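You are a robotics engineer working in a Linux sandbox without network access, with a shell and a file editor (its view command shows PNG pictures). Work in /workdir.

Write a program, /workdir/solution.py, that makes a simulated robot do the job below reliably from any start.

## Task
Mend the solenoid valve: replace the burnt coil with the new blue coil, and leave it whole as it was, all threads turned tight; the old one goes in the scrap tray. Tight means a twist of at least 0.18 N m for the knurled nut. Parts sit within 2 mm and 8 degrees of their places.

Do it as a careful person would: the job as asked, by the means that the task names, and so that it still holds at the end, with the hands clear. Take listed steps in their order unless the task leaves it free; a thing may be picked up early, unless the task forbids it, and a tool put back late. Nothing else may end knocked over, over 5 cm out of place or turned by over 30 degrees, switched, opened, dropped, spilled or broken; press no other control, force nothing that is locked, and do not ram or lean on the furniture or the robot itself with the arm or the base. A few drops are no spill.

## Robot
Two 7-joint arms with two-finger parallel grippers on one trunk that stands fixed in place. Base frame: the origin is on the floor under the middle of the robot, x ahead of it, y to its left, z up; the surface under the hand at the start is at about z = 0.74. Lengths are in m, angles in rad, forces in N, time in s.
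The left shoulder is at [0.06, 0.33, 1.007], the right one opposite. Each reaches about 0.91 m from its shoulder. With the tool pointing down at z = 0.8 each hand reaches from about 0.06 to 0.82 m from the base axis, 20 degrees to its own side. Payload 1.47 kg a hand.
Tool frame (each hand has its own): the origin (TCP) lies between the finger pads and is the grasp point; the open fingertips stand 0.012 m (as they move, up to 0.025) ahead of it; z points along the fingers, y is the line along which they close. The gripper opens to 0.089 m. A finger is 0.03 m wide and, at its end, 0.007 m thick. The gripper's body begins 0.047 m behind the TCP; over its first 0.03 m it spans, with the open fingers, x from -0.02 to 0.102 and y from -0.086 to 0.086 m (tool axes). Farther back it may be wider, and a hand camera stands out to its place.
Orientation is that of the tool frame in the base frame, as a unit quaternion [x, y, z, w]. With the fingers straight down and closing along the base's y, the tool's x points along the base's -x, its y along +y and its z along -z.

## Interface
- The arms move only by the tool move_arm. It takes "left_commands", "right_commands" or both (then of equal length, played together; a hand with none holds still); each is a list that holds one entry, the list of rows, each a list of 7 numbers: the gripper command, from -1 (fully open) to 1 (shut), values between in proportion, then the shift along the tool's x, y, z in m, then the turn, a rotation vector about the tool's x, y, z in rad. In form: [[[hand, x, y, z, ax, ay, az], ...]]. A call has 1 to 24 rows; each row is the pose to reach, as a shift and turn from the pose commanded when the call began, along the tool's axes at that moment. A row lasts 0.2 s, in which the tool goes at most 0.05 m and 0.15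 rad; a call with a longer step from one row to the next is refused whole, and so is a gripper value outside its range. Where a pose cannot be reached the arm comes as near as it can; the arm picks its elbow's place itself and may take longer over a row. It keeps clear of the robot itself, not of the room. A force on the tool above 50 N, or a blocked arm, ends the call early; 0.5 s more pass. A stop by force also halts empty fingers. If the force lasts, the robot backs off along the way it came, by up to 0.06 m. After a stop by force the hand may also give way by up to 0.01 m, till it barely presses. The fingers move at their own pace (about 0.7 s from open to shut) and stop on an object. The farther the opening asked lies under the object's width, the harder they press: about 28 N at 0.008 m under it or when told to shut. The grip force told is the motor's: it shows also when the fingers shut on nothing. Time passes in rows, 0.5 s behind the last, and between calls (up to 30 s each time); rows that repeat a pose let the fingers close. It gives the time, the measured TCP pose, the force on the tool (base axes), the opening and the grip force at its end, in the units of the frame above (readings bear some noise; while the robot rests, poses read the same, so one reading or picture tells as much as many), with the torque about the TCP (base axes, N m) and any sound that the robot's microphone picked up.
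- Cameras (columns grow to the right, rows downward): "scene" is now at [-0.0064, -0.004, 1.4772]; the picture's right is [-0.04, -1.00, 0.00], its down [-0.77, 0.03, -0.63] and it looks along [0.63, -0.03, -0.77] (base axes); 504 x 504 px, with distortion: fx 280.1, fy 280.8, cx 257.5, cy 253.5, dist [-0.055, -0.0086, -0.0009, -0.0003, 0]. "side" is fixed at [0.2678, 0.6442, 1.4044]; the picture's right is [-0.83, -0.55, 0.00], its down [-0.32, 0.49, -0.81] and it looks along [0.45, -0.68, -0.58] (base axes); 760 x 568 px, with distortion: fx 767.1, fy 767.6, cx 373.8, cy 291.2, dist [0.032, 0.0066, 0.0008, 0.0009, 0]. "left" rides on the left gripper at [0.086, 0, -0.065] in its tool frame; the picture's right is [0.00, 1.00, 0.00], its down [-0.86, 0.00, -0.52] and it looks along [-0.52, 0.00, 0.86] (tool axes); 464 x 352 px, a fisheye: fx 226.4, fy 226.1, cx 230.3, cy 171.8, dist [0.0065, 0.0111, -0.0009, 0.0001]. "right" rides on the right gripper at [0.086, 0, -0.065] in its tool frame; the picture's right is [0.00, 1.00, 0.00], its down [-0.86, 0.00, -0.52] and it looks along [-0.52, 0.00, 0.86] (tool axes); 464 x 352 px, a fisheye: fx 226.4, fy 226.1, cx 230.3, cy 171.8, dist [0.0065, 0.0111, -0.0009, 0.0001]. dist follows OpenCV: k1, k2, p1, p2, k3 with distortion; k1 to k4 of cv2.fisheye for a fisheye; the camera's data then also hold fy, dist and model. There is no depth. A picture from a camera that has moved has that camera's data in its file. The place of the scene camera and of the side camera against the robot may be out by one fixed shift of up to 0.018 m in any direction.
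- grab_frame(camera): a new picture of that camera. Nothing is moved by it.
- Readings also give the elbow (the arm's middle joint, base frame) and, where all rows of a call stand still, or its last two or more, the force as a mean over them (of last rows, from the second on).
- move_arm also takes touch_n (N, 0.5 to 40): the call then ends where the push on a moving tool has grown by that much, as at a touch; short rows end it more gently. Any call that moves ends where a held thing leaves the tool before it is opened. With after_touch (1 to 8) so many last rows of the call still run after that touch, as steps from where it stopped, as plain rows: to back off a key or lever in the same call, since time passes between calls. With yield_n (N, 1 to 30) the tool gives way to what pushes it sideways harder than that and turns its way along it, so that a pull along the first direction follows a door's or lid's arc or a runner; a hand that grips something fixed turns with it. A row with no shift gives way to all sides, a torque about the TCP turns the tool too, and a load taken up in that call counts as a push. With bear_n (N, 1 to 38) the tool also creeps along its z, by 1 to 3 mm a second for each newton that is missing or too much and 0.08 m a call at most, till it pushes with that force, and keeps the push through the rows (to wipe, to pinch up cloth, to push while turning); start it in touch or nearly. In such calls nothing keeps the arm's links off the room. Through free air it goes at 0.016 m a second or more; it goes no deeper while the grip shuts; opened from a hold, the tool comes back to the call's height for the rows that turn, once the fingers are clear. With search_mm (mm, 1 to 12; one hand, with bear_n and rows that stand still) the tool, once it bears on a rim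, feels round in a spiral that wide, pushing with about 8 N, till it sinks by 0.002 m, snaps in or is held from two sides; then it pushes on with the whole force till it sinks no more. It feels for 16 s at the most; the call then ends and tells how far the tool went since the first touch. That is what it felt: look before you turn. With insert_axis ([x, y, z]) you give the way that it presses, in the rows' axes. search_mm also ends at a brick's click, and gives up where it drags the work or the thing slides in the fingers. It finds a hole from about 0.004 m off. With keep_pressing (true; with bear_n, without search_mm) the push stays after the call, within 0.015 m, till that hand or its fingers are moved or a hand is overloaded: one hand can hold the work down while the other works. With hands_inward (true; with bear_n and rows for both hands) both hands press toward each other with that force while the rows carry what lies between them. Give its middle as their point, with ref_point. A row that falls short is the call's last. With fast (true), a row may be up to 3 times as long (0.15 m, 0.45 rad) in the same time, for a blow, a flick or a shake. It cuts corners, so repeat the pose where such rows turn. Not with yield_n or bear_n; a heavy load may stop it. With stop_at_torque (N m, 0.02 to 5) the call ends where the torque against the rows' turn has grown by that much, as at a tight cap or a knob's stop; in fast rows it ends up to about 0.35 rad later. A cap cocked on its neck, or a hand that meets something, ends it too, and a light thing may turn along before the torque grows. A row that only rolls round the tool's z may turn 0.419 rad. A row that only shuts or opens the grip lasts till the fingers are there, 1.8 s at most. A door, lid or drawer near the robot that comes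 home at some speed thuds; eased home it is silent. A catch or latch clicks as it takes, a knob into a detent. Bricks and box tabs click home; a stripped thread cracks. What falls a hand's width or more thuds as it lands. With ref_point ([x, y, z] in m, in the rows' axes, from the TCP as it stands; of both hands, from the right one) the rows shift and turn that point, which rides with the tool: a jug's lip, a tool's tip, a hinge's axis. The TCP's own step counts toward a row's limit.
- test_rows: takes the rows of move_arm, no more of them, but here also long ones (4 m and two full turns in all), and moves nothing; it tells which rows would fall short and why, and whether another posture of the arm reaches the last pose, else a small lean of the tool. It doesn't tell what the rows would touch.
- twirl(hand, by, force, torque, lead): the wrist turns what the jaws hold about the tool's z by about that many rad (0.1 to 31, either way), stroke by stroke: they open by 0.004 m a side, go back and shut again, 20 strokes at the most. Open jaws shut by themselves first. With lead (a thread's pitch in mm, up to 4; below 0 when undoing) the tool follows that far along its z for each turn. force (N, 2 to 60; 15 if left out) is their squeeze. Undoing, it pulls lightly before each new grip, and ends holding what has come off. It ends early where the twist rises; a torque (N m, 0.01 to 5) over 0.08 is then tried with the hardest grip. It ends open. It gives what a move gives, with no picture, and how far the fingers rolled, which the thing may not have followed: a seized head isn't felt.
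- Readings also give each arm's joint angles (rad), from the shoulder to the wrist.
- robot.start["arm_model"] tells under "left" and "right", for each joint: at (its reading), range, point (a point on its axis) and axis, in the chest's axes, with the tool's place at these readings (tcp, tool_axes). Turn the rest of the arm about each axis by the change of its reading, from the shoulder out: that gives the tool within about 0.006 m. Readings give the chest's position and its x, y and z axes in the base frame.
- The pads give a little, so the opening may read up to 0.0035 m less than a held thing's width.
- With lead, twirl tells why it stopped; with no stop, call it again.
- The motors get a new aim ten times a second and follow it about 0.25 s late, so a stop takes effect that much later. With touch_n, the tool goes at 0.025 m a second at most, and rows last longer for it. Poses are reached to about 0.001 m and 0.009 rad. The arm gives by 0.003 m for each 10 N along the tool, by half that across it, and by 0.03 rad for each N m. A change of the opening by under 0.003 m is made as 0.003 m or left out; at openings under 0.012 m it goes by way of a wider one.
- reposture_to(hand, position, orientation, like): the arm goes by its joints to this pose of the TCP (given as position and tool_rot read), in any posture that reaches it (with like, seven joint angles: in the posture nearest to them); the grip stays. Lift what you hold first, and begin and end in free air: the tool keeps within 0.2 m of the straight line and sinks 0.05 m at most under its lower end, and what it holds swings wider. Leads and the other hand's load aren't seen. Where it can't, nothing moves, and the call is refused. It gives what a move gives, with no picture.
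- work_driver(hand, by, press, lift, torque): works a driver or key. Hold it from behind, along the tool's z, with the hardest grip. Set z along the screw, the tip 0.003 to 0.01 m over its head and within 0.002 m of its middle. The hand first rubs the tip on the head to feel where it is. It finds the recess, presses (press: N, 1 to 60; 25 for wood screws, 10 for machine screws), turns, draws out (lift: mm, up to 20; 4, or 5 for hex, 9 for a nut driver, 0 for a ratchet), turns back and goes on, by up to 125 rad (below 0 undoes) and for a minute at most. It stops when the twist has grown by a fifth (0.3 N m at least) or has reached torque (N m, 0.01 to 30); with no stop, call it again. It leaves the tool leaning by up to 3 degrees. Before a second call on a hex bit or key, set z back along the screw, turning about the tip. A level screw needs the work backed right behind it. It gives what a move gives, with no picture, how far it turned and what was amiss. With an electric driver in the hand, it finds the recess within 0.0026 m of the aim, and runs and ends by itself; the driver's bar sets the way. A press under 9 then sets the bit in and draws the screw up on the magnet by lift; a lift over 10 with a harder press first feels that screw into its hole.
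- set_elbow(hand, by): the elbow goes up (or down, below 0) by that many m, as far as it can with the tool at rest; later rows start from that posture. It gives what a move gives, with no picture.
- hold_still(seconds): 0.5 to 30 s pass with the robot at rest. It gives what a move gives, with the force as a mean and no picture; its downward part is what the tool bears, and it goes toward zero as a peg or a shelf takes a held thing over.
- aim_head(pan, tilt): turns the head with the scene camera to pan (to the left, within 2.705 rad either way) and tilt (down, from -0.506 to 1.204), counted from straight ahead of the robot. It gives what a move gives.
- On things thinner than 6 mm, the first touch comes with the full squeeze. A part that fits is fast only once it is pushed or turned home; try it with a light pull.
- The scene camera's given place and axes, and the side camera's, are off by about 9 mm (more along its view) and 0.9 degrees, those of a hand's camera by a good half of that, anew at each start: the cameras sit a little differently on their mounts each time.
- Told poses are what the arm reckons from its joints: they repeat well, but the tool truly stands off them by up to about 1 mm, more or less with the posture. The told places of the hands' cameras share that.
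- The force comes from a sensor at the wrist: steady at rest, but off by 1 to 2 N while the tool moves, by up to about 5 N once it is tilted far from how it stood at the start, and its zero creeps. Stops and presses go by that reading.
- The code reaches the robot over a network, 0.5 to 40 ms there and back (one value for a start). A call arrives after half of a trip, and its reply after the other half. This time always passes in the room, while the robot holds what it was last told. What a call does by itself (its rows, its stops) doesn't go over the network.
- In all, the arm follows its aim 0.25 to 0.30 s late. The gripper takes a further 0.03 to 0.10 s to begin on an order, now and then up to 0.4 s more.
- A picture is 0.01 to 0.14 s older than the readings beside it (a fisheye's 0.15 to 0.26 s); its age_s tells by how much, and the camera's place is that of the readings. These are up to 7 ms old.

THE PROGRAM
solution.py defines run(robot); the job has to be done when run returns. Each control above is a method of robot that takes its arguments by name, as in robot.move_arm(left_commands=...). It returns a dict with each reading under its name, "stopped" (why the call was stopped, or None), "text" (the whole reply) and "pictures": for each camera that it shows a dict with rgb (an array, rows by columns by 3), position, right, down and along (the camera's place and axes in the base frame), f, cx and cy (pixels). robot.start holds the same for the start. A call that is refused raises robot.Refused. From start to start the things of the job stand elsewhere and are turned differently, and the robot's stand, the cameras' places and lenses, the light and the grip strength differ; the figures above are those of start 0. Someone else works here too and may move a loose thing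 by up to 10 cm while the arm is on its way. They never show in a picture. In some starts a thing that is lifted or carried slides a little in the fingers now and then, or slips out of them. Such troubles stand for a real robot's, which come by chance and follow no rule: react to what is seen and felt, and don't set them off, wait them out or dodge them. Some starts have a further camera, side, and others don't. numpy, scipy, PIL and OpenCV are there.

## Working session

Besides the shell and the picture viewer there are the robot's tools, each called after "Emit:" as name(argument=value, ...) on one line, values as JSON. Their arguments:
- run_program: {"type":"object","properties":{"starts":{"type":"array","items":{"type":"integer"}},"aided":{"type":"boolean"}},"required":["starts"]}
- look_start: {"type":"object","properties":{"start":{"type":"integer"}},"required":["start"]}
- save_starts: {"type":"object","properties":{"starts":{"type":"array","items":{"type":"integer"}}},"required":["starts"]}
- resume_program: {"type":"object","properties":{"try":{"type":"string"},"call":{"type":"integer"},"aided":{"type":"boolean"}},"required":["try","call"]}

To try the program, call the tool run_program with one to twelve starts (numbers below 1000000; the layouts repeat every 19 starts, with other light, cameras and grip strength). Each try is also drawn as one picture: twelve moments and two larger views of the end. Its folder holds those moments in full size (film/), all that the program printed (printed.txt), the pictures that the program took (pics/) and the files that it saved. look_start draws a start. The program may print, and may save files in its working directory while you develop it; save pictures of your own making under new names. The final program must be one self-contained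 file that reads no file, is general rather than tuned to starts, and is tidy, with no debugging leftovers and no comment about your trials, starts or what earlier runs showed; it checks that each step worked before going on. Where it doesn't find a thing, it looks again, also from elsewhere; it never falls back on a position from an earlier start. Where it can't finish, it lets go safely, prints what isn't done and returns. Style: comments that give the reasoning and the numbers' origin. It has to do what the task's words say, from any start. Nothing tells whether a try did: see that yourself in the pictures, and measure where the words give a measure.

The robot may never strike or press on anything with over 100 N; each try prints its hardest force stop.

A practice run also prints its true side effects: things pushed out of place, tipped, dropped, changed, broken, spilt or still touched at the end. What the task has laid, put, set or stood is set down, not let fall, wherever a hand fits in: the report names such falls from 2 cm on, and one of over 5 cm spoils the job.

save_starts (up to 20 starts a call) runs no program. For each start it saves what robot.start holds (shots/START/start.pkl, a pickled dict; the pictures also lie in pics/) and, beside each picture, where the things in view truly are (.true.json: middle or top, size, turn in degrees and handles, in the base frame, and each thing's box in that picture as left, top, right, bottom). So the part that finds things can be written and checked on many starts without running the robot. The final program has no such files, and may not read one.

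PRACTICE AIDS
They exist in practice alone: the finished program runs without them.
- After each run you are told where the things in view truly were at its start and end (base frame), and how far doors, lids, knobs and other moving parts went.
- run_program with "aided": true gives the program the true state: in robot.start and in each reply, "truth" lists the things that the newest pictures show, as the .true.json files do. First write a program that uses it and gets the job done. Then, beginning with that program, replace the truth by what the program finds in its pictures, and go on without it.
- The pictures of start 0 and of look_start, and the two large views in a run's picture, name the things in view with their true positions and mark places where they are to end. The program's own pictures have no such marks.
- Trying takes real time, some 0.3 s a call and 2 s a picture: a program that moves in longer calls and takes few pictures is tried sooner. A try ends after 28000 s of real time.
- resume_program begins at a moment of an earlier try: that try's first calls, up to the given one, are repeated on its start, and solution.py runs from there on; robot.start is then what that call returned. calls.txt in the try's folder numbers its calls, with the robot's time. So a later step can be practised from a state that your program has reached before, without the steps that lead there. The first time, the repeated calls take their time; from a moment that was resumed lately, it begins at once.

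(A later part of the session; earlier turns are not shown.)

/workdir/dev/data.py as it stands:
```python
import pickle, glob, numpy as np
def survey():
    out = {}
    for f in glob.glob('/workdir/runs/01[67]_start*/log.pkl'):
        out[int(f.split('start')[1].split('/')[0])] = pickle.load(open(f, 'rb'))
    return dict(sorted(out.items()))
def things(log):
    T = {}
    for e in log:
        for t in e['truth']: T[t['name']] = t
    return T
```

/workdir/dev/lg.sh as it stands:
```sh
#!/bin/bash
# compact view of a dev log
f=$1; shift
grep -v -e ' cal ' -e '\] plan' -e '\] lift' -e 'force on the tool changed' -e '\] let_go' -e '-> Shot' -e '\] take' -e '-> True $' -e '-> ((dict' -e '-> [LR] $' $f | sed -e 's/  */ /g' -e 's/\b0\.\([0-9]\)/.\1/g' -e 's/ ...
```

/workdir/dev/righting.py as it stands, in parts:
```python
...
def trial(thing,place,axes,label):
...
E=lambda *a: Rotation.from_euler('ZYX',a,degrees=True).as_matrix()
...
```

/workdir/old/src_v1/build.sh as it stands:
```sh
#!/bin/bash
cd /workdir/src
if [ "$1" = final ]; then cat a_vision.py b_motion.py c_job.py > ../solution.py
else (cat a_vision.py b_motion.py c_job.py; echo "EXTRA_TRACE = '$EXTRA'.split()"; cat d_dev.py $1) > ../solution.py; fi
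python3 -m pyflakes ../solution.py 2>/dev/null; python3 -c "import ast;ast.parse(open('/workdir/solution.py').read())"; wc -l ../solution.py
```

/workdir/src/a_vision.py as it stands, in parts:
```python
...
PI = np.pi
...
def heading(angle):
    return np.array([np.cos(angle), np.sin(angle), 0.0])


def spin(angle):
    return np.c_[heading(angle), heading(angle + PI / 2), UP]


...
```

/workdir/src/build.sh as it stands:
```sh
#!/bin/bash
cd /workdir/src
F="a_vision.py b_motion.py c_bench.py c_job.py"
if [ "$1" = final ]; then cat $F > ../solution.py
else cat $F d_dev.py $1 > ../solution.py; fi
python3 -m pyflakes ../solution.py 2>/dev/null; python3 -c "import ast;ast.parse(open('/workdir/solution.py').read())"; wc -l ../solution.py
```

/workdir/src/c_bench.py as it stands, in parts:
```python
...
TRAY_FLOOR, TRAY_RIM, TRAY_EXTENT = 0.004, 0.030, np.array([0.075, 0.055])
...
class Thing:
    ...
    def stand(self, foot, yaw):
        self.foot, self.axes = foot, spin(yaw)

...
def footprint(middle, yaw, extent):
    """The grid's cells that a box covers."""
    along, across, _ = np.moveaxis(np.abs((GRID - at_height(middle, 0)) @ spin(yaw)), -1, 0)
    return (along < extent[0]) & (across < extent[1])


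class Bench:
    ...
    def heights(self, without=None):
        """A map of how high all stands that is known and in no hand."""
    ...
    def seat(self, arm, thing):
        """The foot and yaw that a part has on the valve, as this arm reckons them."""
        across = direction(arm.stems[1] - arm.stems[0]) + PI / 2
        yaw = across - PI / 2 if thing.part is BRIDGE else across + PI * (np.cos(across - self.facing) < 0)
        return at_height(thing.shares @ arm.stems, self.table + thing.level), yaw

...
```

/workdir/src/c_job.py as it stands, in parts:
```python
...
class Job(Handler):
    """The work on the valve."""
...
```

View /workdir/runs/038_start2012/film.png

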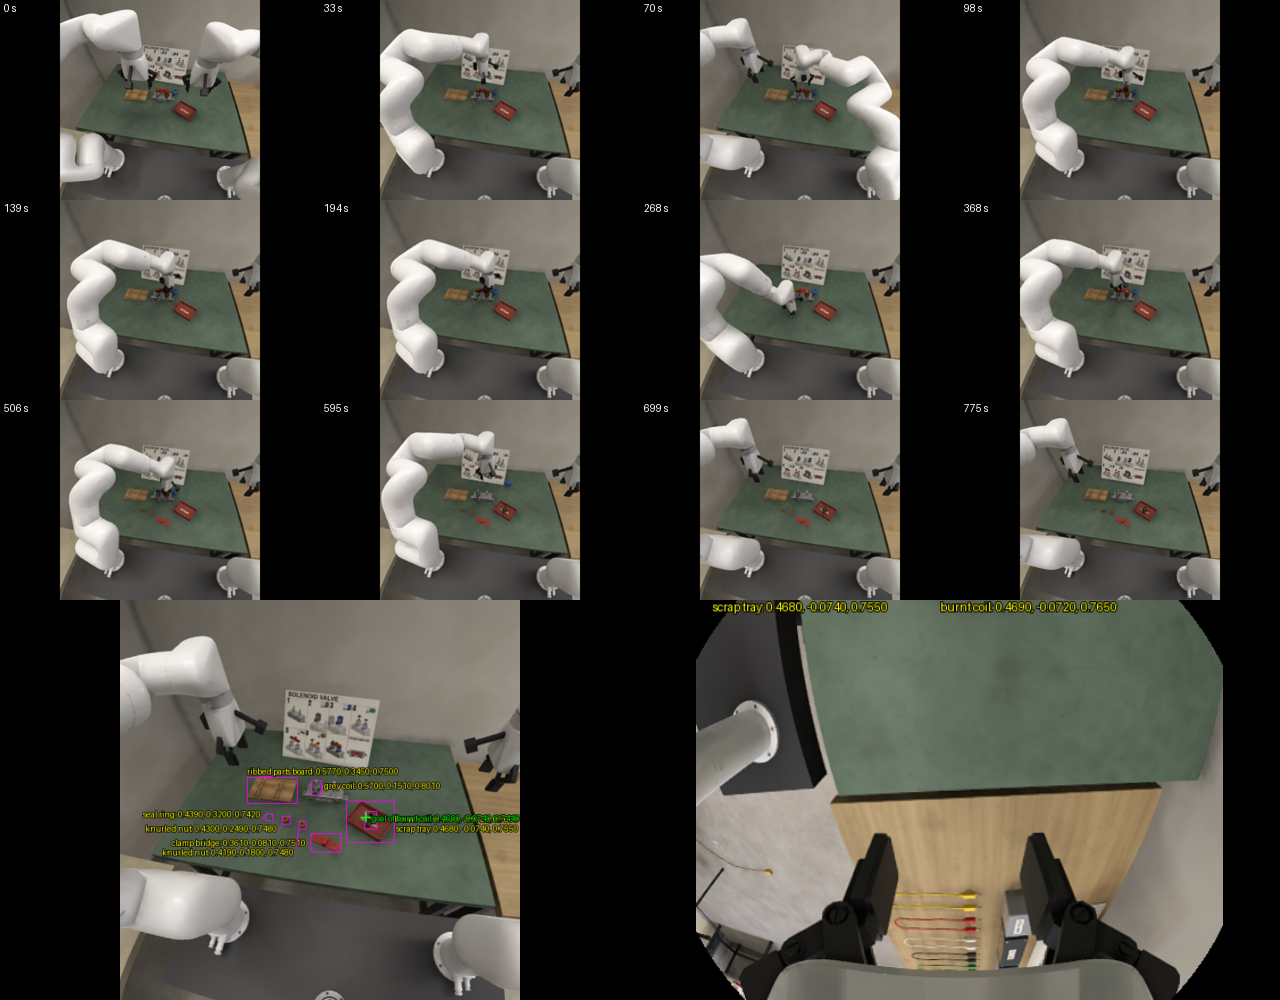

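```bash
cd /workdir; W=200 dev/lg.sh runs/038_start2015/dev.txt | grep -v "^m " | awk '/\] scrap/{f=1} /install new coil/{if(f){exit}} f' | head -60
```

```text
[426 t594] scrap -> (L 1.3090 .0000 [0. 0. .048] .0390 .0510) 
[426 t594] fetch burnt coil (L R) [ .561 -.1608 .7445] -> (L 1.3090 .0000 [0. 0. .048] .0390 .0510) 
[426 t594] reach_for burnt coil (L 1.3090 .0000 [0. 0. .048] .0390 .0510)
[432 t602] rise -.0265 3 -> False [.6261 .1294 .828 ] F [-.4 .2 .2] q2 .166
ATTACH burnt coil [ .6 .2 48.6] yaw 180 w .0372 f 28.0
[438 t610] rise .0680 12 -> False [.6262 .13 .8968] F [ 0. .2 -2.3] q2 .18 -> (L 1.3098 .0000 [0. 0. .048] .0390 .0510) 
[439 t614] set_down L [ .561 -.1608 .7445] .7854
STOP 440 stopped in row 6 (left hand): the held thing left the tool; the commanded pose is now the measured one [.6078, .0408, .8454]
!! Mishap the burnt coil slipped out of the fingers
[440 t615] back_off
[441 t616] rise .0400 8 -> False [.6077 .0409 .8856] F [-.1 .1 -.4] q2 .239
[442 t619] recover burnt coil
[442 t619] find_tray R -> TRAY [ .5609 -.1743 .7645] 95 [([.561, -.175, .755], -86.0)]
[447 t627] search burnt coil
[461 t647] blobs burnt coil (Shot Shot Shot Shot) [.6075 .0404 .7405] -> ([ .5684 -.0752 .7681]) 
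pose brown pic 475 [ .5684 -.0752 .7681] -> .83 [ .5528 -.0828 .7587] up [.9613 .2719 .0455] 1.2s -> FOUND burnt coil [ .5528 -.0828 .7587] yaw -78 lean 87 ERR [-28.5 -4.2 15.7] dyaw 89 TRUE [.575, -.
[475 t670] shift burnt coil
[475 t670] reach_for burnt coil (R -1.2952 .0000 [-.01 -.021 .0156] .0420 .0580)
[482 t684] rise -.0474 3 -> False [ .5698 -.0683 .7739] F [ .4 .1 -.1] q2 .119
ATTACH burnt coil [-10.1 -21.1 15.6] yaw -78 w .042 f 27.6
[487 t692] rise .0150 12 -> False [ .57 -.0677 .7891] F [ .4 .2 -2. ] q2 .124
[488 t693] put_aside R [.45 0. 0. ] .0000
[488 t693] set_down R [ .45 -0. .7405] 4.9890 .0000
DROP burnt coil row 1 of 7 [ .5459 -.0516 .8254]
!! Mishap the burnt coil was dropped for practice
[489 t694] back_off
[490 t695] rise .0400 8 -> False [ .4965 -.0205 .8653] F [ .2 .2 -.4] q2 .188
[491 t697] recover burnt coil
[491 t697] find_tray R -> TRAY [ .5615 -.1761 .7645] 95 [([.561, -.175, .755], -86.0)]
[494 t701] search burnt coil
[506 t717] blobs burnt coil (Shot Shot Shot Shot) [ .4794 -.0356 .7405] -> ([.5907 .0071 .7638]) 
pose brown pic 520 [.5907 .0071 .7638] -> .84 [ .573 -.0004 .7575] up [.9958 .0918 0. ] 1.1s -> FOUND burnt coil [ .573 -.0004 .7575] yaw 95 lean 90 ERR [-13.6 -7.1 21.5] dyaw 92 TRUE [.593, .007, .75
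[520 t742] shift burnt coil
[520 t742] reach_for burnt coil (R 3.2335 -.1745 [-.0355 0. .0204] .0390 .0550)
[528 t759] rise -.0397 3 -> False [.6113 .0031 .771 ] F [ 1. .3 -.1] q2 .152
ATTACH burnt coil [-36.1 .1 19.6] yaw 95 w .0377 f 28.1
[534 t767] rise .0150 12 -> False [.6115 .003 .7867] F [ 1.3 .3 -1.8] q2 .152
[535 t768] put_aside R [.45 0. 0. ] 1.2217
[535 t768] set_down R [ .45 -0. .7405] 2.2733 1.2217
[538 t778] rise .0412 8 -> False [.442 .0057 .8271] F [0. .5 0. ] q2 -.164
[541 t788] search burnt coil
[553 t805] blobs burnt coil (Shot Shot Shot Shot) [.4454 0. .7405] -> ([.4504 .0015 .7654]) 
pose brown pic 565 [.4504 .0015 .7654] -> .87 [.4457 .0002 .7378] up [0. 0. 1.] 1.0s -> FOUND burnt coil [.4457 .0002 .7378] yaw 25 lean 0 ERR [-.3 .9 -2.2] dyaw 1 TRUE [.452, .002, .761] tilt 0
[565 t820] scrap
[565 t820] fetch burnt coil (L R) [ .5615 -.1761 .7445]
[565 t820] locate burnt coil L
[568 t823] reach_for burnt coil (R 5.4978 .0000 [0. 0. .048] .0390 .0510)
[579 t838] rise -.0265 3 -> False [ .4448 -.0009 .7882] F [ .4 -.1 .1] q2 .307
ATTACH burnt coil [ .5 -0. 48.9] yaw 25 w .0379 f 27.9
HELD burnt coil [ .5 -0. 48.9] TRUE [ 0. 1.2 49.1] dyaw 1 tilt 0
ATTACH burnt coil [-0. -.1 48.9] yaw 25 w .0379 f 27.8
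[587 t847] rise .0150 12 -> False [ .4449 -.0018 .8044] F [ .4 .1 -1.6] q2 .316 -> (R 5.4947 .0000 [0. 0. .048] .0390 .0510) 
[588 t848] set_down R [ .5615 -.1761 .7445] 4.9742
[591 t855] rise .0315 8 -> False [ .5602 -.1759 .8244] F [ .6 0. -.1] q2 .155
[592 t856] find_tray R -> TRAY [ .5613 -.1765 .7645] 95 [([.561, -.175, .755], -86.0)]
STEP 8 at call 595
```

```bash
cd /workdir; cat > dev/stale.py <<'EOF'

# dev only: the tray is believed to be 4 to 10 cm from where it is; ends after the scrap step
_rng = np.random.default_rng()
_steps = Job.steps
def _stale(self):
    def spoil():
        for _ in range(100):
            shift = _rng.uniform(0.04, 0.10) * heading(_rng.uniform(0, 2 * PI))
            tray, self.tray = self.tray, None
            clear = not (self.heights() * footprint(tray[0] + shift, tray[1], TRAY_EXTENT)).any()
            self.tray = tray
            if clear: break
        print('belief shifted in the tray\'s axes by', np.round(shift @ spin(tray[1]), 3))
        self.tray = tray[0] + shift, tray[1]
    s = _steps(self)
    return s[:7] + [('spoil', spoil)] + s[7:8]
Job.steps = _stale
EOF
src/build.sh /workdir/dev/stale.py
```

```text
1669 ../solution.py
```

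Emit:
run_program(starts=[2016,2017,2018,2019,2020,2021], aided=true)

```text
start 2016: the program ran to its end; ended at 609 s after 427 calls; force stops 0; side effects: none; picture: runs/039_start2016/film.png
truly, at the start (base frame, m): grey coil middle [0.67, 0.051, 0.801], turned -90.0 degrees; blue coil middle [0.701, -0.168, 0.761], turned 50.0 degrees; clamp bridge middle [0.677, 0.015, 0.838], turned -90.0 degrees; knurled nut middle [0.677, 0.051, 0.84], turned -90.0 degrees; knurled nut middle [0.677, -0.021, 0.84], turned -90.0 degrees; burnt coil middle [0.67, -0.021, 0.801], turned -90.0 degrees; scrap tray inside top [0.568, -0.242, 0.744], turned -89.0 degrees; scrap tray middle [0.568, -0.242, 0.755], turned -89.0 degrees
truly, at the end (base frame, m): grey coil middle [0.67, 0.051, 0.801], turned -90.0 degrees; blue coil middle [0.701, -0.168, 0.761], turned 50.0 degrees; seal ring middle [0.677, 0.052, 0.824], turned -90.0 degrees; seal ring middle [0.46, -0.07, 0.742], turned -82.0 degrees; clamp bridge middle [0.43, 0.15, 0.751], turned -89.0 degrees; knurled nut middle [0.53, 0.09, 0.748], turned -9.0 degrees; knurled nut middle [0.53, -0.069, 0.748], turned -100.0 degrees; burnt coil middle [0.564, -0.239, 0.765], turned -122.0 degrees; scrap tray inside top [0.568, -0.242, 0.744], turned -89.0 degrees; scrap tray middle [0.568, -0.242, 0.755], turned -89.0 degrees; ribbed parts board middle [0.677, 0.245, 0.75], turned -90.0 degrees
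belief shifted in the tray's axes by [-0.002  0.051  0.   ]
Trying again: the scrap tray is no longer where it was seen.
The valve is mended.

start 2017: the program ran to its end; ended at 570 s after 421 calls; force stops 0; side effects: none; picture: runs/039_start2017/film.png
truly, at the start (base frame, m): grey coil middle [0.57, 0.101, 0.801], turned -90.0 degrees; blue coil middle [0.447, 0.031, 0.761], turned 175.0 degrees; clamp bridge middle [0.577, 0.065, 0.838], turned -90.0 degrees; knurled nut middle [0.577, 0.101, 0.84], turned -90.0 degrees; knurled nut middle [0.577, 0.029, 0.84], turned -90.0 degrees; burnt coil middle [0.57, 0.029, 0.801], turned -90.0 degrees; scrap tray inside top [0.581, -0.215, 0.744], turned -97.0 degrees; scrap tray middle [0.581, -0.215, 0.755], turned -97.0 degrees; ribbed parts board middle [0.577, 0.295, 0.75], turned -90.0 degrees
truly, at the end (base frame, m): grey coil middle [0.57, 0.101, 0.801], turned -90.0 degrees; blue coil middle [0.447, 0.031, 0.761], turned 175.0 degrees; seal ring middle [0.44, 0.279, 0.742], turned -67.0 degrees; clamp bridge middle [0.319, 0.049, 0.751], turned -110.0 degrees; knurled nut middle [0.43, 0.209, 0.748], turned -78.0 degrees; knurled nut middle [0.429, 0.139, 0.748], turned -83.0 degrees; burnt coil middle [0.58, -0.211, 0.765], turned -138.0 degrees; scrap tray inside top [0.58, -0.215, 0.744], turned -97.0 degrees; ribbed parts board middle [0.577, 0.295, 0.75], turned -90.0 degrees; scrap tray middle [0.58, -0.215, 0.755], turned -97.0 degrees
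belief shifted in the tray's axes by [0.066 0.018 0.   ]
Trying again: the scrap tray is no longer where it was seen.
The valve is mended.

start 2018: the program ran to its end; ended at 582 s after 418 calls; force stops 0; side effects: none; picture: runs/039_start2018/film.png
truly, at the start (base frame, m): grey coil middle [0.62, 0.201, 0.801], turned -90.0 degrees; blue coil middle [0.728, 0.176, 0.761], turned 154.0 degrees; clamp bridge middle [0.627, 0.165, 0.838], turned -90.0 degrees; knurled nut middle [0.627, 0.201, 0.84], turned -90.0 degrees; knurled nut middle [0.627, 0.129, 0.84], turned -90.0 degrees; burnt coil middle [0.62, 0.129, 0.801], turned -90.0 degrees; scrap tray inside top [0.547, -0.047, 0.744], turned -64.0 degrees; ribbed parts board middle [0.627, 0.395, 0.75], turned -90.0 degrees; scrap tray middle [0.547, -0.047, 0.755], turned -64.0 degrees
truly, at the end (base frame, m): grey coil middle [0.62, 0.201, 0.801], turned -90.0 degrees; blue coil middle [0.728, 0.176, 0.761], turned 154.0 degrees; seal ring middle [0.52, 0.32, 0.742], turned -75.0 degrees; clamp bridge middle [0.42, 0.099, 0.751], turned -107.0 degrees; knurled nut middle [0.459, 0.281, 0.748], turned -81.0 degrees; knurled nut middle [0.459, 0.211, 0.748], turned -82.0 degrees; burnt coil middle [0.544, -0.044, 0.765], turned -115.0 degrees; scrap tray inside top [0.547, -0.047, 0.744], turned -64.0 degrees; ribbed parts board middle [0.627, 0.395, 0.75], turned -90.0 degrees; scrap tray middle [0.547, -0.047, 0.755], turned -64.0 degrees
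belief shifted in the tray's axes by [0.016 0.043 0.   ]
Trying again: the scrap tray is no longer where it was seen.
The valve is mended.

start 2019: the program ran to its end; ended at 589 s after 421 calls; force stops 0; side effects: none; picture: runs/039_start2019/film.png
truly, at the start (base frame, m): grey coil middle [0.62, 0.201, 0.801], turned -90.0 degrees; blue coil middle [0.595, -0.007, 0.761], turned -45.0 degrees; clamp bridge middle [0.627, 0.165, 0.838], turned -90.0 degrees; knurled nut middle [0.627, 0.201, 0.84], turned -90.0 degrees; knurled nut middle [0.627, 0.129, 0.84], turned -90.0 degrees; burnt coil middle [0.62, 0.129, 0.801], turned -90.0 degrees; scrap tray inside top [0.429, -0.004, 0.744], turned 30.0 degrees; scrap tray middle [0.429, -0.004, 0.755], turned 30.0 degrees; ribbed parts board middle [0.627, 0.395, 0.75], turned -90.0 degrees
truly, at the end (base frame, m): grey coil middle [0.62, 0.201, 0.801], turned -90.0 degrees; blue coil middle [0.595, -0.007, 0.761], turned -45.0 degrees; seal ring middle [0.627, 0.202, 0.824], turned -90.0 degrees; seal ring middle [0.45, 0.141, 0.742], turned -100.0 degrees; clamp bridge middle [0.46, 0.401, 0.751], turned -64.0 degrees; knurled nut middle [0.461, 0.279, 0.748], turned -70.0 degrees; knurled nut middle [0.46, 0.21, 0.748], turned -87.0 degrees; burnt coil middle [0.426, 0.0, 0.765], turned -126.0 degrees; scrap tray inside top [0.429, -0.004, 0.744], turned 30.0 degrees; ribbed parts board middle [0.627, 0.395, 0.75], turned -90.0 degrees
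belief shifted in the tray's axes by [0.061 0.042 0.   ]
Trying again: the scrap tray is no longer where it was seen.
The valve is mended.

start 2020: the program ran to its end; ended at 532 s after 387 calls; force stops 0; side effects: none; picture: runs/039_start2020/film.png
truly, at the start (base frame, m): grey coil middle [0.67, 0.251, 0.801], turned -90.0 degrees; blue coil middle [0.765, 0.158, 0.761], turned 64.0 degrees; clamp bridge middle [0.677, 0.215, 0.838], turned -90.0 degrees; knurled nut middle [0.677, 0.251, 0.84], turned -90.0 degrees; knurled nut middle [0.677, 0.179, 0.84], turned -90.0 degrees; burnt coil middle [0.67, 0.179, 0.801], turned -90.0 degrees; scrap tray inside top [0.619, -0.003, 0.744], turned -88.0 degrees; scrap tray middle [0.619, -0.003, 0.755], turned -88.0 degrees; ribbed parts board middle [0.677, 0.445, 0.75], turned -90.0 degrees
truly, at the end (base frame, m): grey coil middle [0.67, 0.251, 0.801], turned -90.0 degrees; blue coil middle [0.765, 0.158, 0.761], turned 64.0 degrees; seal ring middle [0.677, 0.251, 0.824], turned -90.0 degrees; seal ring middle [0.542, 0.32, 0.742], turned -76.0 degrees; clamp bridge middle [0.451, 0.351, 0.751], turned -77.0 degrees; knurled nut middle [0.46, 0.2, 0.748], turned -93.0 degrees; knurled nut middle [0.512, 0.248, 0.748], turned -84.0 degrees; burnt coil middle [0.634, -0.05, 0.765], turned -105.0 degrees; scrap tray inside top [0.619, -0.003, 0.744], turned -88.0 degrees; ribbed parts board middle [0.677, 0.445, 0.75], turned -90.0 degrees
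belief shifted in the tray's axes by [-0.041 -0.026  0.   ]
The valve is mended.

start 2021: the program ran to its end; ended at 598 s after 416 calls; force stops 0; side effects: none; picture: runs/039_start2021/film.png
truly, at the start (base frame, m): grey coil middle [0.57, 0.201, 0.801], turned -90.0 degrees; blue coil middle [0.492, 0.072, 0.761], turned 110.0 degrees; clamp bridge middle [0.577, 0.165, 0.838], turned -90.0 degrees; knurled nut middle [0.577, 0.201, 0.84], turned -90.0 degrees; knurled nut middle [0.577, 0.129, 0.84], turned -90.0 degrees; burnt coil middle [0.57, 0.129, 0.801], turned -90.0 degrees; scrap tray inside top [0.527, -0.166, 0.744], turned -86.0 degrees; scrap tray middle [0.527, -0.166, 0.755], turned -86.0 degrees; ribbed parts board middle [0.577, 0.395, 0.75], turned -90.0 degrees
truly, at the end (base frame, m): grey coil middle [0.57, 0.201, 0.801], turned -90.0 degrees; blue coil middle [0.492, 0.072, 0.761], turned 110.0 degrees; seal ring middle [0.577, 0.201, 0.824], turned -90.0 degrees; seal ring middle [0.441, 0.291, 0.742], turned -79.0 degrees; clamp bridge middle [0.331, 0.06, 0.751], turned -117.0 degrees; knurled nut middle [0.41, 0.15, 0.748], turned -96.0 degrees; knurled nut middle [0.419, 0.221, 0.748], turned -84.0 degrees; burnt coil middle [0.526, -0.16, 0.765], turned -126.0 degrees; scrap tray inside top [0.527, -0.166, 0.744], turned -86.0 degrees; ribbed parts board middle [0.577, 0.395, 0.75], turned -90.0 degrees; scrap tray middle [0.527, -0.166, 0.755], turned -86.0 degrees; valve leaflet middle [0.791, 0.276, 0.873], turned -90.0 degrees
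belief shifted in the tray's axes by [-0.006  0.04   0.   ]
Trying again: the scrap tray is no longer where it was seen.
The valve is mended.
```

```bash
cd /workdir; grep -h "FOUND" runs/03[6-8]_start*/dev.txt | sed -e 's/.*FOUND //' -e 's/  */ /g' | sed -E 's/\[[^]]*\] yaw [-0-9]+ //; s/ERR.*TRUE \[[^,]*,[^,]*, ([^]]*)\]/z \1/' | awk '{k=$0; c[k]++} END{for(k in c) print c[k], k}' | sort -k2 | column -c 200; grep -c "SEARCH" runs/03[2-8]_start*/dev.txt | grep -v ":0"; grep -h "REFUSED" runs/03[0-9]_start*/dev.txt | head; grep -h '!!' runs/03[6-9]_start*/dev.txt | sed 's/^ *//' | sort | uniq -c | sort -rn; awk 'length > 120' solution.py | wc -l; awk 'length > 140' solution.py | wc -l
```

```text
runs/038_start2011/dev.txt:1
     30 !! Mishap the nut was dropped for practice
     18 !! Mishap the seal ring was dropped for practice
     13 !! Mishap the new coil was dropped for practice
     12 !! Mishap the seal ring lies where no hand can take it
     11 !! Mishap the bridge was dropped for practice
      7 !! Mishap the burnt coil lies where no hand can take it
      5 !! Mishap the scrap tray is no longer where it was seen
      5 !! Mishap the burnt coil was dropped for practice
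      4 !! Mishap the nut slipped out of the fingers
      3 !! Mishap the new coil slipped out of the fingers
      3 !! Mishap the burnt coil could not be reached by the fingers
      2 !! Stuck the nut was not found
      2 !! Mishap the seal ring slipped out of the fingers
      2 !! Mishap the seal ring does not sit right
      2 !! Mishap the burnt coil slipped out of the fingers
      1 !! Stuck the new coil was not found
      1 !! Stuck the bridge was not found
      1 !! Mishap the nut is no longer where it was seen
      1 !! Mishap the bridge is no longer where it was seen
73
24bash: column: command not found
```

```bash
cd /workdir; grep -h "FOUND" runs/03[6-8]_start*/dev.txt | sed -e 's/.*FOUND //' -e 's/  */ /g' | python3 -c "
import sys,re,collections
c=collections.Counter()
for l in sys.stdin:
    m=re.match(r'(.*?) \[.*lean (\d+) (?:ERR.*TRUE \[.*, (.*?)\] tilt (\S+)|no truth)',l)
    if m[3]: c[(m[1], 15*round(int(m[2])/15), 15*round(float(m[4])/15), 'high' if float(m[3])>.772 else '')]+=1
    else: c[(m[1],int(m[2]),-1,'')]+=1
for k in sorted(c): print(k,c[k])
"; W=200 dev/lg.sh runs/038_start2011/dev.txt | grep -B22 -A12 SEARCH; W=200 dev/lg.sh runs/038_start2008/dev.txt | grep -B12 -A8 "is no longer"
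```

```text
('bridge', 0, -1, '') 1
('bridge', 0, 0, '') 8
('bridge', 0, 0, 'high') 1
('bridge', 180, 180, '') 1
('burnt coil', 0, 0, '') 3
('burnt coil', 90, 90, '') 15
('new coil', 0, -1, '') 1
('new coil', 0, 0, '') 11
('new coil', 90, 90, '') 9
('nut', 0, 0, '') 23
('nut', 0, 0, 'high') 3
('nut', 30, 0, '') 1
('nut', 90, 90, '') 12
('nut', 180, -1, '') 3
('nut', 180, 180, '') 9
('seal ring', 0, -1, '') 1
('seal ring', 0, 0, '') 23
('seal ring', 0, 0, 'high') 2
('seal ring', 0, 180, '') 7
[562 t800] blobs new coil (Shot Shot Shot Shot) [.6014 .1195 .7401] -> ([.6038 .1674 .7709]) 
pose blue pic 574 [.6038 .1674 .7709] -> .89 [.6039 .1701 .7388] up [0. 0. 1.] 1.0s -> FOUND new coil [.6039 .1701 .7388] yaw -66 lean 0 ERR [-.3 .2 -1.2] dyaw -1 TRUE [.607, .164, .761] tilt 0
[574 t816] install new coil
[574 t816] fetch new coil (L) [.6769 .1791 .7801] 3.1424
[574 t816] locate new coil L
m blue pic 577 at [.6039 .1701 .7401] -> .88 .59 [-.3 -.5] 1
m blue pic 577 at [.6075 .1663 .7401] -> .88 .61 [-3.9 3.4] 5 -> new coil [.6036 .1697 .7401] yaw -61 lean 0 ERR [-.7 -.2 .1] dyaw 4 TRUE [.607, .164, .761] tilt 0 -> (L 2.6180 .0000 [0. 0. .048] .039
[577 t819] reach_for new coil (L 2.6180 .0000 [0. 0. .048] .0390 .0510)
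m blue pic 581 at [.6036 .1697 .7401] -> .82 .51 [-.2 .1] -2
[586 t832] rise -.0265 3 -> False [.6037 .1701 .7879] F [-.4 .9 -.4] q2 -.014
ATTACH new coil [ .4 .2 48.2] yaw -63 w .0384 f 27.8
HELD new coil [ .4 .2 48.2] TRUE [-0. .3 49.4] dyaw 2 tilt 0
m blue pic 594 at [.6037 .1698 .7412] -> .73 .45 [ 1.5 -.5] -1
ATTACH new coil [ 1.9 -.2 48.2] yaw -65 w .0384 f 28.3
[594 t840] rise .0150 12 -> False [.6024 .1702 .8037] F [-.6 .4 -2. ] q2 -.014 -> (L 2.6240 .0000 [0. 0. .048] .0390 .0510) 
[595 t841] fit L [.6769 .1791 .7801] 6.8953
HELD new coil [ 1.9 -.2 48.2] TRUE [ .4 .6 49.1] dyaw 1 tilt 1
m blue pic 598 at [.6768 .1794 .8539] -> .72 .41 [ .4 -.2] -0
m blue pic 598 at [.6768 .1794 .8542] -> .71 .40 [ .3 -.3] -0
m blue pic 598 at [.6768 .1794 .8542] -> .70 .40 [ .2 -.3] -0
[602 t851] rise -.0707 5 -> True [.6782 .1799 .8714] F [-.8 .6 -2.4] q2 .281
PRESS 604 [.6777, .1796, .8461] [-2.9, -1.2, -.5]
SEARCH 605 [.6778, .179, .8278] [-6.7, 1.7, 11.0]
[605 t873] rise -.0045 5 -> True [.6776 .179 .8278] F [-1.2 .6 .6] q2 .264
[607 t876] rise .0327 8 -> False [.6783 .1796 .8609] F [-.6 .6 -.2] q2 .278
[609 t878] check_seat L new coil
m blue pic 611 at [.6769 .1791 .7801] -> .61 .39 [-.2 -.7] 0 -> True SEAT new coil [.6769 .1791 .7801] yaw -180 lean 0 ERR [-.6 .2 .1] dyaw 1 TRUE [.671, .179, .801] tilt 0
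STEP 9 at call 611
[611 t879] install seal ring
[611 t879] fetch seal ring (L) [.6769 .1791 .8221] 3.1424
[611 t879] locate seal ring L
m green pic 614 at [.4404 .2311 .7402] -> .90 .77 [-.9 .6] 0
m green pic 614 at [.44 .2325 .7401] -> .90 .76 [-.5 -.8] 0 -> seal ring [.4395 .2317 .7402] yaw -180 lean 0 ERR [-.5 -.3 .7] dyaw -90 TRUE [.44, .232, .742] tilt 0 -> (L 1.3090 .0000 [0. 0. .0256] .0
[614 t883] reach_for seal ring (L 1.3090 .0000 [0. 0. .0256] .0280 .0340)
m green pic 618 at [.4395 .2317 .7402] -> .89 .53 [ .3 -.4] 0
[507 t711] rise -.0276 5 -> True [.6273 .1785 .8473] F [-1.5 -.2 2.8] q2 .316
[509 t714] rise .0190 8 -> False [.6272 .1789 .8665] F [ 0. -.4 .2] q2 .323
[511 t716] check_seat L seal ring
m green pic 513 at [.6269 .1793 .8223] -> .72 .42 [.4 .3] 0 -> True SEAT seal ring [.6269 .1793 .8223] yaw -180 lean 0 ERR [-.1 .3 .8] dyaw -90 TRUE [.627, .179, .824] tilt 0
STEP 10 at call 513
[513 t718] install bridge
[513 t718] fetch bridge (L) [.6269 .2152 .8273] 1.5731
[513 t718] locate bridge L
m red pic 516 at [.4308 .2503 .7405] -> .83 .65 [-.1 -.6] 0
m red pic 516 at [.4313 .25 .7403] -> .88 .66 [-.5 -.3] 0 -> bridge [.4307 .2497 .7403] yaw 90 lean 0 ERR [-.3 -.3 .8] dyaw 180 TRUE [.431, .25, .751] tilt 0 -> (L 3.1351 .0000 [0. 0. .033] .0140 .026
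[516 t721] reach_for bridge (L 3.1351 .0000 [0. 0. .033] .0140 .0260)
m red pic 520 at [.4307 .2497 .7403] -> .00 .00 None
!! Mishap the bridge is no longer where it was seen
[520 t727] back_off
[521 t729] rise .0400 8 -> False [.4309 .2494 .8481] F [ .1 -.4 0. ] q2 .445
[522 t731] recover bridge
[522 t731] find_tray R -> TRAY [ .5843 -.0703 .7643] 129 [([.584, -.07, .755], -52.0)]
[527 t741] search bridge
[541 t759] blobs bridge (Shot Shot Shot Shot) [.4307 .2497 .7403] -> ([.5019 .2864 .7579]) 
pose red pic 553 [.5019 .2864 .7579] -> .89 [.5053 .2878 .7379] up [0. 0. 1.] 1.0s -> FOUND bridge [.5053 .2878 .7379] yaw 88 lean 0 ERR [ .3 -.2 -1.6] dyaw -179 TRUE [.505, .288, .751] tilt 0
[553 t775] install bridge
```

```bash
cd /workdir; f=$(grep -l "FOUND bridge.*lean 180" runs/03[6-8]_start*/dev.txt); echo $f; W=170 dev/lg.sh $f | grep -v "^m " | grep -A70 "FOUND bridge.*lean 180" | grep -e FOUND -e '!!' -e SEAT -e reach_for -e set_down; python3 -m black --version; python3 -m pycodestyle --version; python3 -m pyflakes --version; cp -r src old/src_before_tidy; cat dev/ed.py
```

```text
runs/037_start2007/dev.txt
pose red pic 620 [.4528 .1789 .7642] -> .86 [.4482 .1753 .7639] up [ 0. -0. -1.] 1.3s -> FOUND bridge [.4482 .1753 .7639] yaw 27 lean 180 ERR [ .2 .3 24.4] dyaw 180 TRUE 
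[620 t868] reach_for bridge (L .4633 .0000 [-.035 0. .0129] .0340 .0500)
[634 t893] set_down L [ .32 -.1 .741] 3.6854 1.5708
!! Mishap the bridge was dropped for practice
!! Stuck the bridge was not found
A,B,C,J,D='/workdir/src/a_vision.py','/workdir/src/b_motion.py','/workdir/src/c_bench.py','/workdir/src/c_job.py','/workdir/src/d_dev.py'
def sub(p, a, b):
    s=open(p).read(); assert s.count(a)==1, (s.count(a), a)
    open(p,'w').write(s.replace(a,b))
def between(p, a, z, b):
    s=open(p).read(); assert s.count(a)==1, (s.count(a), a)
    i=s.index(a); j=s.index(z,i+len(a))
    open(p,'w').write(s[:i]+b+s[j:])
python3.13: No module named black
python3.13: No module named pycodestyle
python3.13: No module named pyflakes
```

```bash
cd /workdir; cat dev/fake.py dev/righting.py
```

```text
import sys,pickle,glob; sys.path.insert(0,'/workdir'); sys.path.insert(0,'/workdir/dev')
from solution import *
from data import *
class R:
    def __init__(s): s.start=pickle.load(open(sorted(glob.glob('/workdir/shots/*/start.pkl'))[0],'rb'))
def job(log):
    j=Job(R()); T=things(log)
    p=log[0]['pic']; pose=p['position'],told_axes(p)
    sh=Shot(p,white_balance(Shot(p,1,*pose).sample(GRID[40:200,120:400]+.74*UP)),*pose)
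    b=np.array(T['clamp bridge']['centre']); j.middle=at_height(b,.74)
    seen=find_nuts(sh,.74+NUT_TOP); sh.position+=at_height(j.middle-seen.mean(0),0)
    j.map_table(sh)
    for a in j.arms: a.stems=np.array([[b[0],b[1]-.036,0],[b[0],b[1]+.036,0]])
    j.arms.sort(key=lambda a:a.stretch(j.middle+.108*UP))
    j.facing=PI; burnt,sound=np.eye(2); arm=j.arms[0]
    j.valve = np.max([0.012 * footprint(j.middle, j.facing, (0.015, 0.105)), BODY_TOP * footprint(j.middle + 0.005 * heading(j.facing), j.facing, (0.036, 0.08)), *(STUD_TOP * footprint(stem, 0, (0.007, 0.007)) for stem in arm.stems)], axis=0)
    j.nuts = [Thing('nut', NUT, shares, NUT_SEAT) for shares in np.eye(2)]
    j.bridge = Thing('bridge', BRIDGE, (0.5, 0.5), BRIDGE_SEAT); j.ring = Thing('seal ring', RING, burnt, RING_SEAT)
    j.old_coil = Thing('burnt coil', OLD_COIL, burnt, BODY_TOP); j.new_coil = Thing('new coil', NEW_COIL, burnt, BODY_TOP)
    j.things = [*j.nuts, j.bridge, j.ring, j.old_coil, Thing('other coil', OLD_COIL, sound, BODY_TOP), Thing('other ring', RING, sound, RING_SEAT)]
    for t in j.things: t.stand(*j.seat(arm,t)); t.seated=True
    t=T['scrap tray']; j.tray=np.array(t['centre']),np.radians(t['yaw'])
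    t=T['blue coil']; yaw=np.radians(t['yaw']-90); j.new_coil.stand(at_height(t['centre']-.0065*heading(yaw),.74),yaw); j.things.append(j.new_coil)
    return j,sh,T
from fake import *
import time
S=survey(); j,sh,T=job(S[6])
class Done(Exception): pass
def take(thing,g): j._g=g
def put_aside(arm,near,tilt): j._t=tilt; raise Done
j.take,j.put_aside=take,put_aside
def trial(thing,place,axes,label):
    thing.axes=axes; thing.foot=np.zeros(3); p=thing.points(); thing.foot=np.array([*place,.74])-at_height(p.mean(0),p[:,2].min()); thing.seated=False; thing.lost=True
    t0=time.time()
    try: j.shift(thing)
    except Done:
        g=j._g; new=hand_axes(0,j._t)@hand_axes(g.yaw,g.tilt).T@axes
        print(label,g.arm.side[0],'yaw %.0f tilt %.0f -> %.0f'%(g.yaw/DEGREE,g.tilt/DEGREE,j._t/DEGREE),'w',g.width,g.opening,np.round(g.offset*1000),'lean %.0f'%np.degrees(np.arccos(np.clip(new[2,2],-1,1))),'%.1fs'%(time.time()-t0))
    except Mishap as e: print(label,e)
    thing.stand(*j.seat(j.arms[0],thing))
E=lambda *a: Rotation.from_euler('ZYX',a,degrees=True).as_matrix()
if __name__=='__main__':
  j.new_coil.stand(*j.seat(j.arms[0],j.new_coil))
  for name,t in (('coil',j.new_coil),('nut',j.nuts[0]),('bridge',j.bridge)):
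    for lab,(p,r) in dict(side=(0,90),sideb=(20,90),up=(0,180),other=(90,0),other2=(-90,0)).items():
        if name=='nut' and lab not in('side','up') or name=='bridge' and lab in ('sideb','other2') or name=='coil' and lab=='other': continue
        for yaw in (0,60,120,200): trial(t,(.45,0.),E(yaw,p,r),f'{name} {lab} {yaw}')
  up=np.array([.5593,.829,0]); x=heading(-34*DEGREE); trial(j.new_coil,(.538,-.003),np.c_[x,np.cross(up,x),up],'case6')
```

```bash
cd /workdir; src/build.sh final; cat > dev/flip.py <<'EOF'
from righting import *
j.new_coil.stand(*j.seat(j.arms[0],j.new_coil))
for place in ((.45,0.),(.43,.25),(.52,.15)):
  for lab,(p,r) in dict(up=(0,180),tipped=(20,180),side=(0,90)).items():
    for yaw in (0,45,90,135,200): trial(j.bridge,place,E(yaw,p,r),f'{place} {lab} {yaw}')
EOF
cd dev; python3 flip.py
```

```text
1489 ../solution.py
(0.45, 0.0) up 0 l yaw -180 tilt -40 -> 90 w 0.034 0.05 [-28.  -0.  36.] lean 50 1.2s
(0.45, 0.0) up 45 l yaw 45 tilt -40 -> 90 w 0.034 0.05 [-28.   0.  36.] lean 50 1.4s
(0.45, 0.0) up 90 l yaw 90 tilt -40 -> 90 w 0.034 0.05 [-28.  -0.  36.] lean 50 1.2s
(0.45, 0.0) up 135 r yaw -45 tilt -40 -> 90 w 0.034 0.05 [-28.  -0.  36.] lean 50 1.3s
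(0.45, 0.0) up 200 r yaw 200 tilt -30 -> 90 w 0.034 0.05 [-32.   0.  39.] lean 60 1.2s
(0.45, 0.0) tipped 0 r yaw 0 tilt -10 -> 90 w 0.034 0.05 [-32.   0.  31.] lean 60 1.1s
(0.45, 0.0) tipped 45 l yaw 45 tilt -40 -> 80 w 0.034 0.05 [-20.   0.  44.] lean 40 1.3s
(0.45, 0.0) tipped 90 l yaw 90 tilt -40 -> 80 w 0.034 0.05 [-20.  -0.  44.] lean 40 1.2s
(0.45, 0.0) tipped 135 r yaw 135 tilt -40 -> 80 w 0.034 0.05 [-20.  -0.  44.] lean 40 1.3s
(0.45, 0.0) tipped 200 r yaw 200 tilt -30 -> 90 w 0.034 0.05 [-34.   0.  41.] lean 40 1.1s
(0.45, 0.0) side 0 l yaw 90 tilt -40 -> 50 w 0.014 0.03 [-6.  0. 38.] lean 0 0.6s
(0.45, 0.0) side 45 r yaw -45 tilt 60 -> -30 w 0.014 0.03 [ 8. -0. 38.] lean 0 0.7s
(0.45, 0.0) side 90 l yaw 180 tilt -30 -> 60 w 0.014 0.03 [-9. -0. 41.] lean 0 0.5s
(0.45, 0.0) side 135 l yaw 45 tilt 60 -> -30 w 0.014 0.03 [-1. -0. 39.] lean 0 0.7s
(0.45, 0.0) side 200 r yaw -70 tilt -40 -> 50 w 0.014 0.03 [-6.  0. 38.] lean 0 0.6s
(0.43, 0.25) up 0 r yaw 0 tilt -40 -> 90 w 0.034 0.05 [-28.   0.  36.] lean 50 1.1s
(0.43, 0.25) up 45 l yaw -135 tilt -40 -> 90 w 0.034 0.05 [-28.  -0.  36.] lean 50 1.0s
(0.43, 0.25) up 90 l yaw 90 tilt -40 -> 90 w 0.034 0.05 [-28.  -0.  36.] lean 50 1.0s
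(0.43, 0.25) up 135 l yaw 135 tilt -40 -> 90 w 0.034 0.05 [-28.  -0.  36.] lean 50 0.9s
(0.43, 0.25) up 200 l yaw 200 tilt -40 -> 90 w 0.034 0.05 [-28.   0.  36.] lean 50 0.9s
(0.43, 0.25) tipped 0 r yaw 0 tilt -40 -> 80 w 0.034 0.05 [-20.   0.  44.] lean 40 0.9s
(0.43, 0.25) tipped 45 l yaw 45 tilt 0 -> 90 w 0.034 0.05 [-34.   0.  25.] lean 70 0.9s
(0.43, 0.25) tipped 90 l yaw 90 tilt -40 -> 80 w 0.034 0.05 [-20.  -0.  44.] lean 40 0.9s
(0.43, 0.25) tipped 135 l yaw 135 tilt -40 -> 80 w 0.034 0.05 [-20.  -0.  44.] lean 40 0.9s
(0.43, 0.25) tipped 200 l yaw 200 tilt -40 -> 80 w 0.034 0.05 [-20.   0.  44.] lean 40 0.9s
(0.43, 0.25) side 0 l yaw 90 tilt -40 -> 50 w 0.014 0.03 [-6.  0. 38.] lean 0 0.5s
(0.43, 0.25) side 45 r yaw -45 tilt 60 -> -30 w 0.014 0.03 [ 8. -0. 38.] lean 0 0.5s
(0.43, 0.25) side 90 l yaw 180 tilt -40 -> 50 w 0.014 0.03 [-6. -0. 38.] lean 0 0.5s
(0.43, 0.25) side 135 l yaw 45 tilt 60 -> -30 w 0.014 0.03 [ 8. -0. 38.] lean 0 0.5s
(0.43, 0.25) side 200 r yaw -70 tilt 0 -> 70 w 0.014 0.03 [-26.   0.  26.] lean 20 0.5s
(0.52, 0.15) up 0 r yaw 0 tilt -30 -> 90 w 0.034 0.05 [-32.   0.  31.] lean 60 1.1s
(0.52, 0.15) up 45 l yaw 45 tilt -40 -> 90 w 0.034 0.05 [-33.   0.  40.] lean 50 1.1s
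(0.52, 0.15) up 90 l yaw 90 tilt -40 -> 90 w 0.034 0.05 [-28.  -0.  36.] lean 50 1.1s
(0.52, 0.15) up 135 r yaw -45 tilt -40 -> 90 w 0.034 0.05 [-28.  -0.  36.] lean 50 1.2s
(0.52, 0.15) up 200 l yaw 20 tilt -10 -> 90 w 0.034 0.05 [-35.  -0.  19.] lean 80 1.2s
(0.52, 0.15) tipped 0 r yaw 0 tilt -30 -> 90 w 0.034 0.05 [-34.   0.  41.] lean 40 1.1s
(0.52, 0.15) tipped 45 l yaw 45 tilt -30 -> 90 w 0.034 0.05 [-34.   0.  41.] lean 40 1.1s
(0.52, 0.15) tipped 90 l yaw 90 tilt -40 -> 80 w 0.034 0.05 [-20.  -0.  44.] lean 40 1.1s
(0.52, 0.15) tipped 135 l yaw 135 tilt -40 -> 80 w 0.034 0.05 [-20.  -0.  48.] lean 40 1.1s
(0.52, 0.15) tipped 200 r yaw 200 tilt -10 -> 80 w 0.034 0.05 [-1.  0. 13.] lean 70 1.1s
(0.52, 0.15) side 0 l yaw 90 tilt -40 -> 50 w 0.014 0.03 [-6.  0. 38.] lean 0 0.6s
(0.52, 0.15) side 45 r yaw -45 tilt 50 -> -40 w 0.014 0.03 [15. -0. 36.] lean 0 0.6s
(0.52, 0.15) side 90 l yaw 180 tilt 0 -> 70 w 0.014 0.03 [-26.  -0.  26.] lean 20 0.5s
(0.52, 0.15) side 135 l yaw 45 tilt 50 -> -30 w 0.014 0.03 [ 3. -0. 43.] lean 10 0.6s
(0.52, 0.15) side 200 r yaw -70 tilt -10 -> 70 w 0.014 0.03 [-24.   0.  37.] lean 10 0.7s
```

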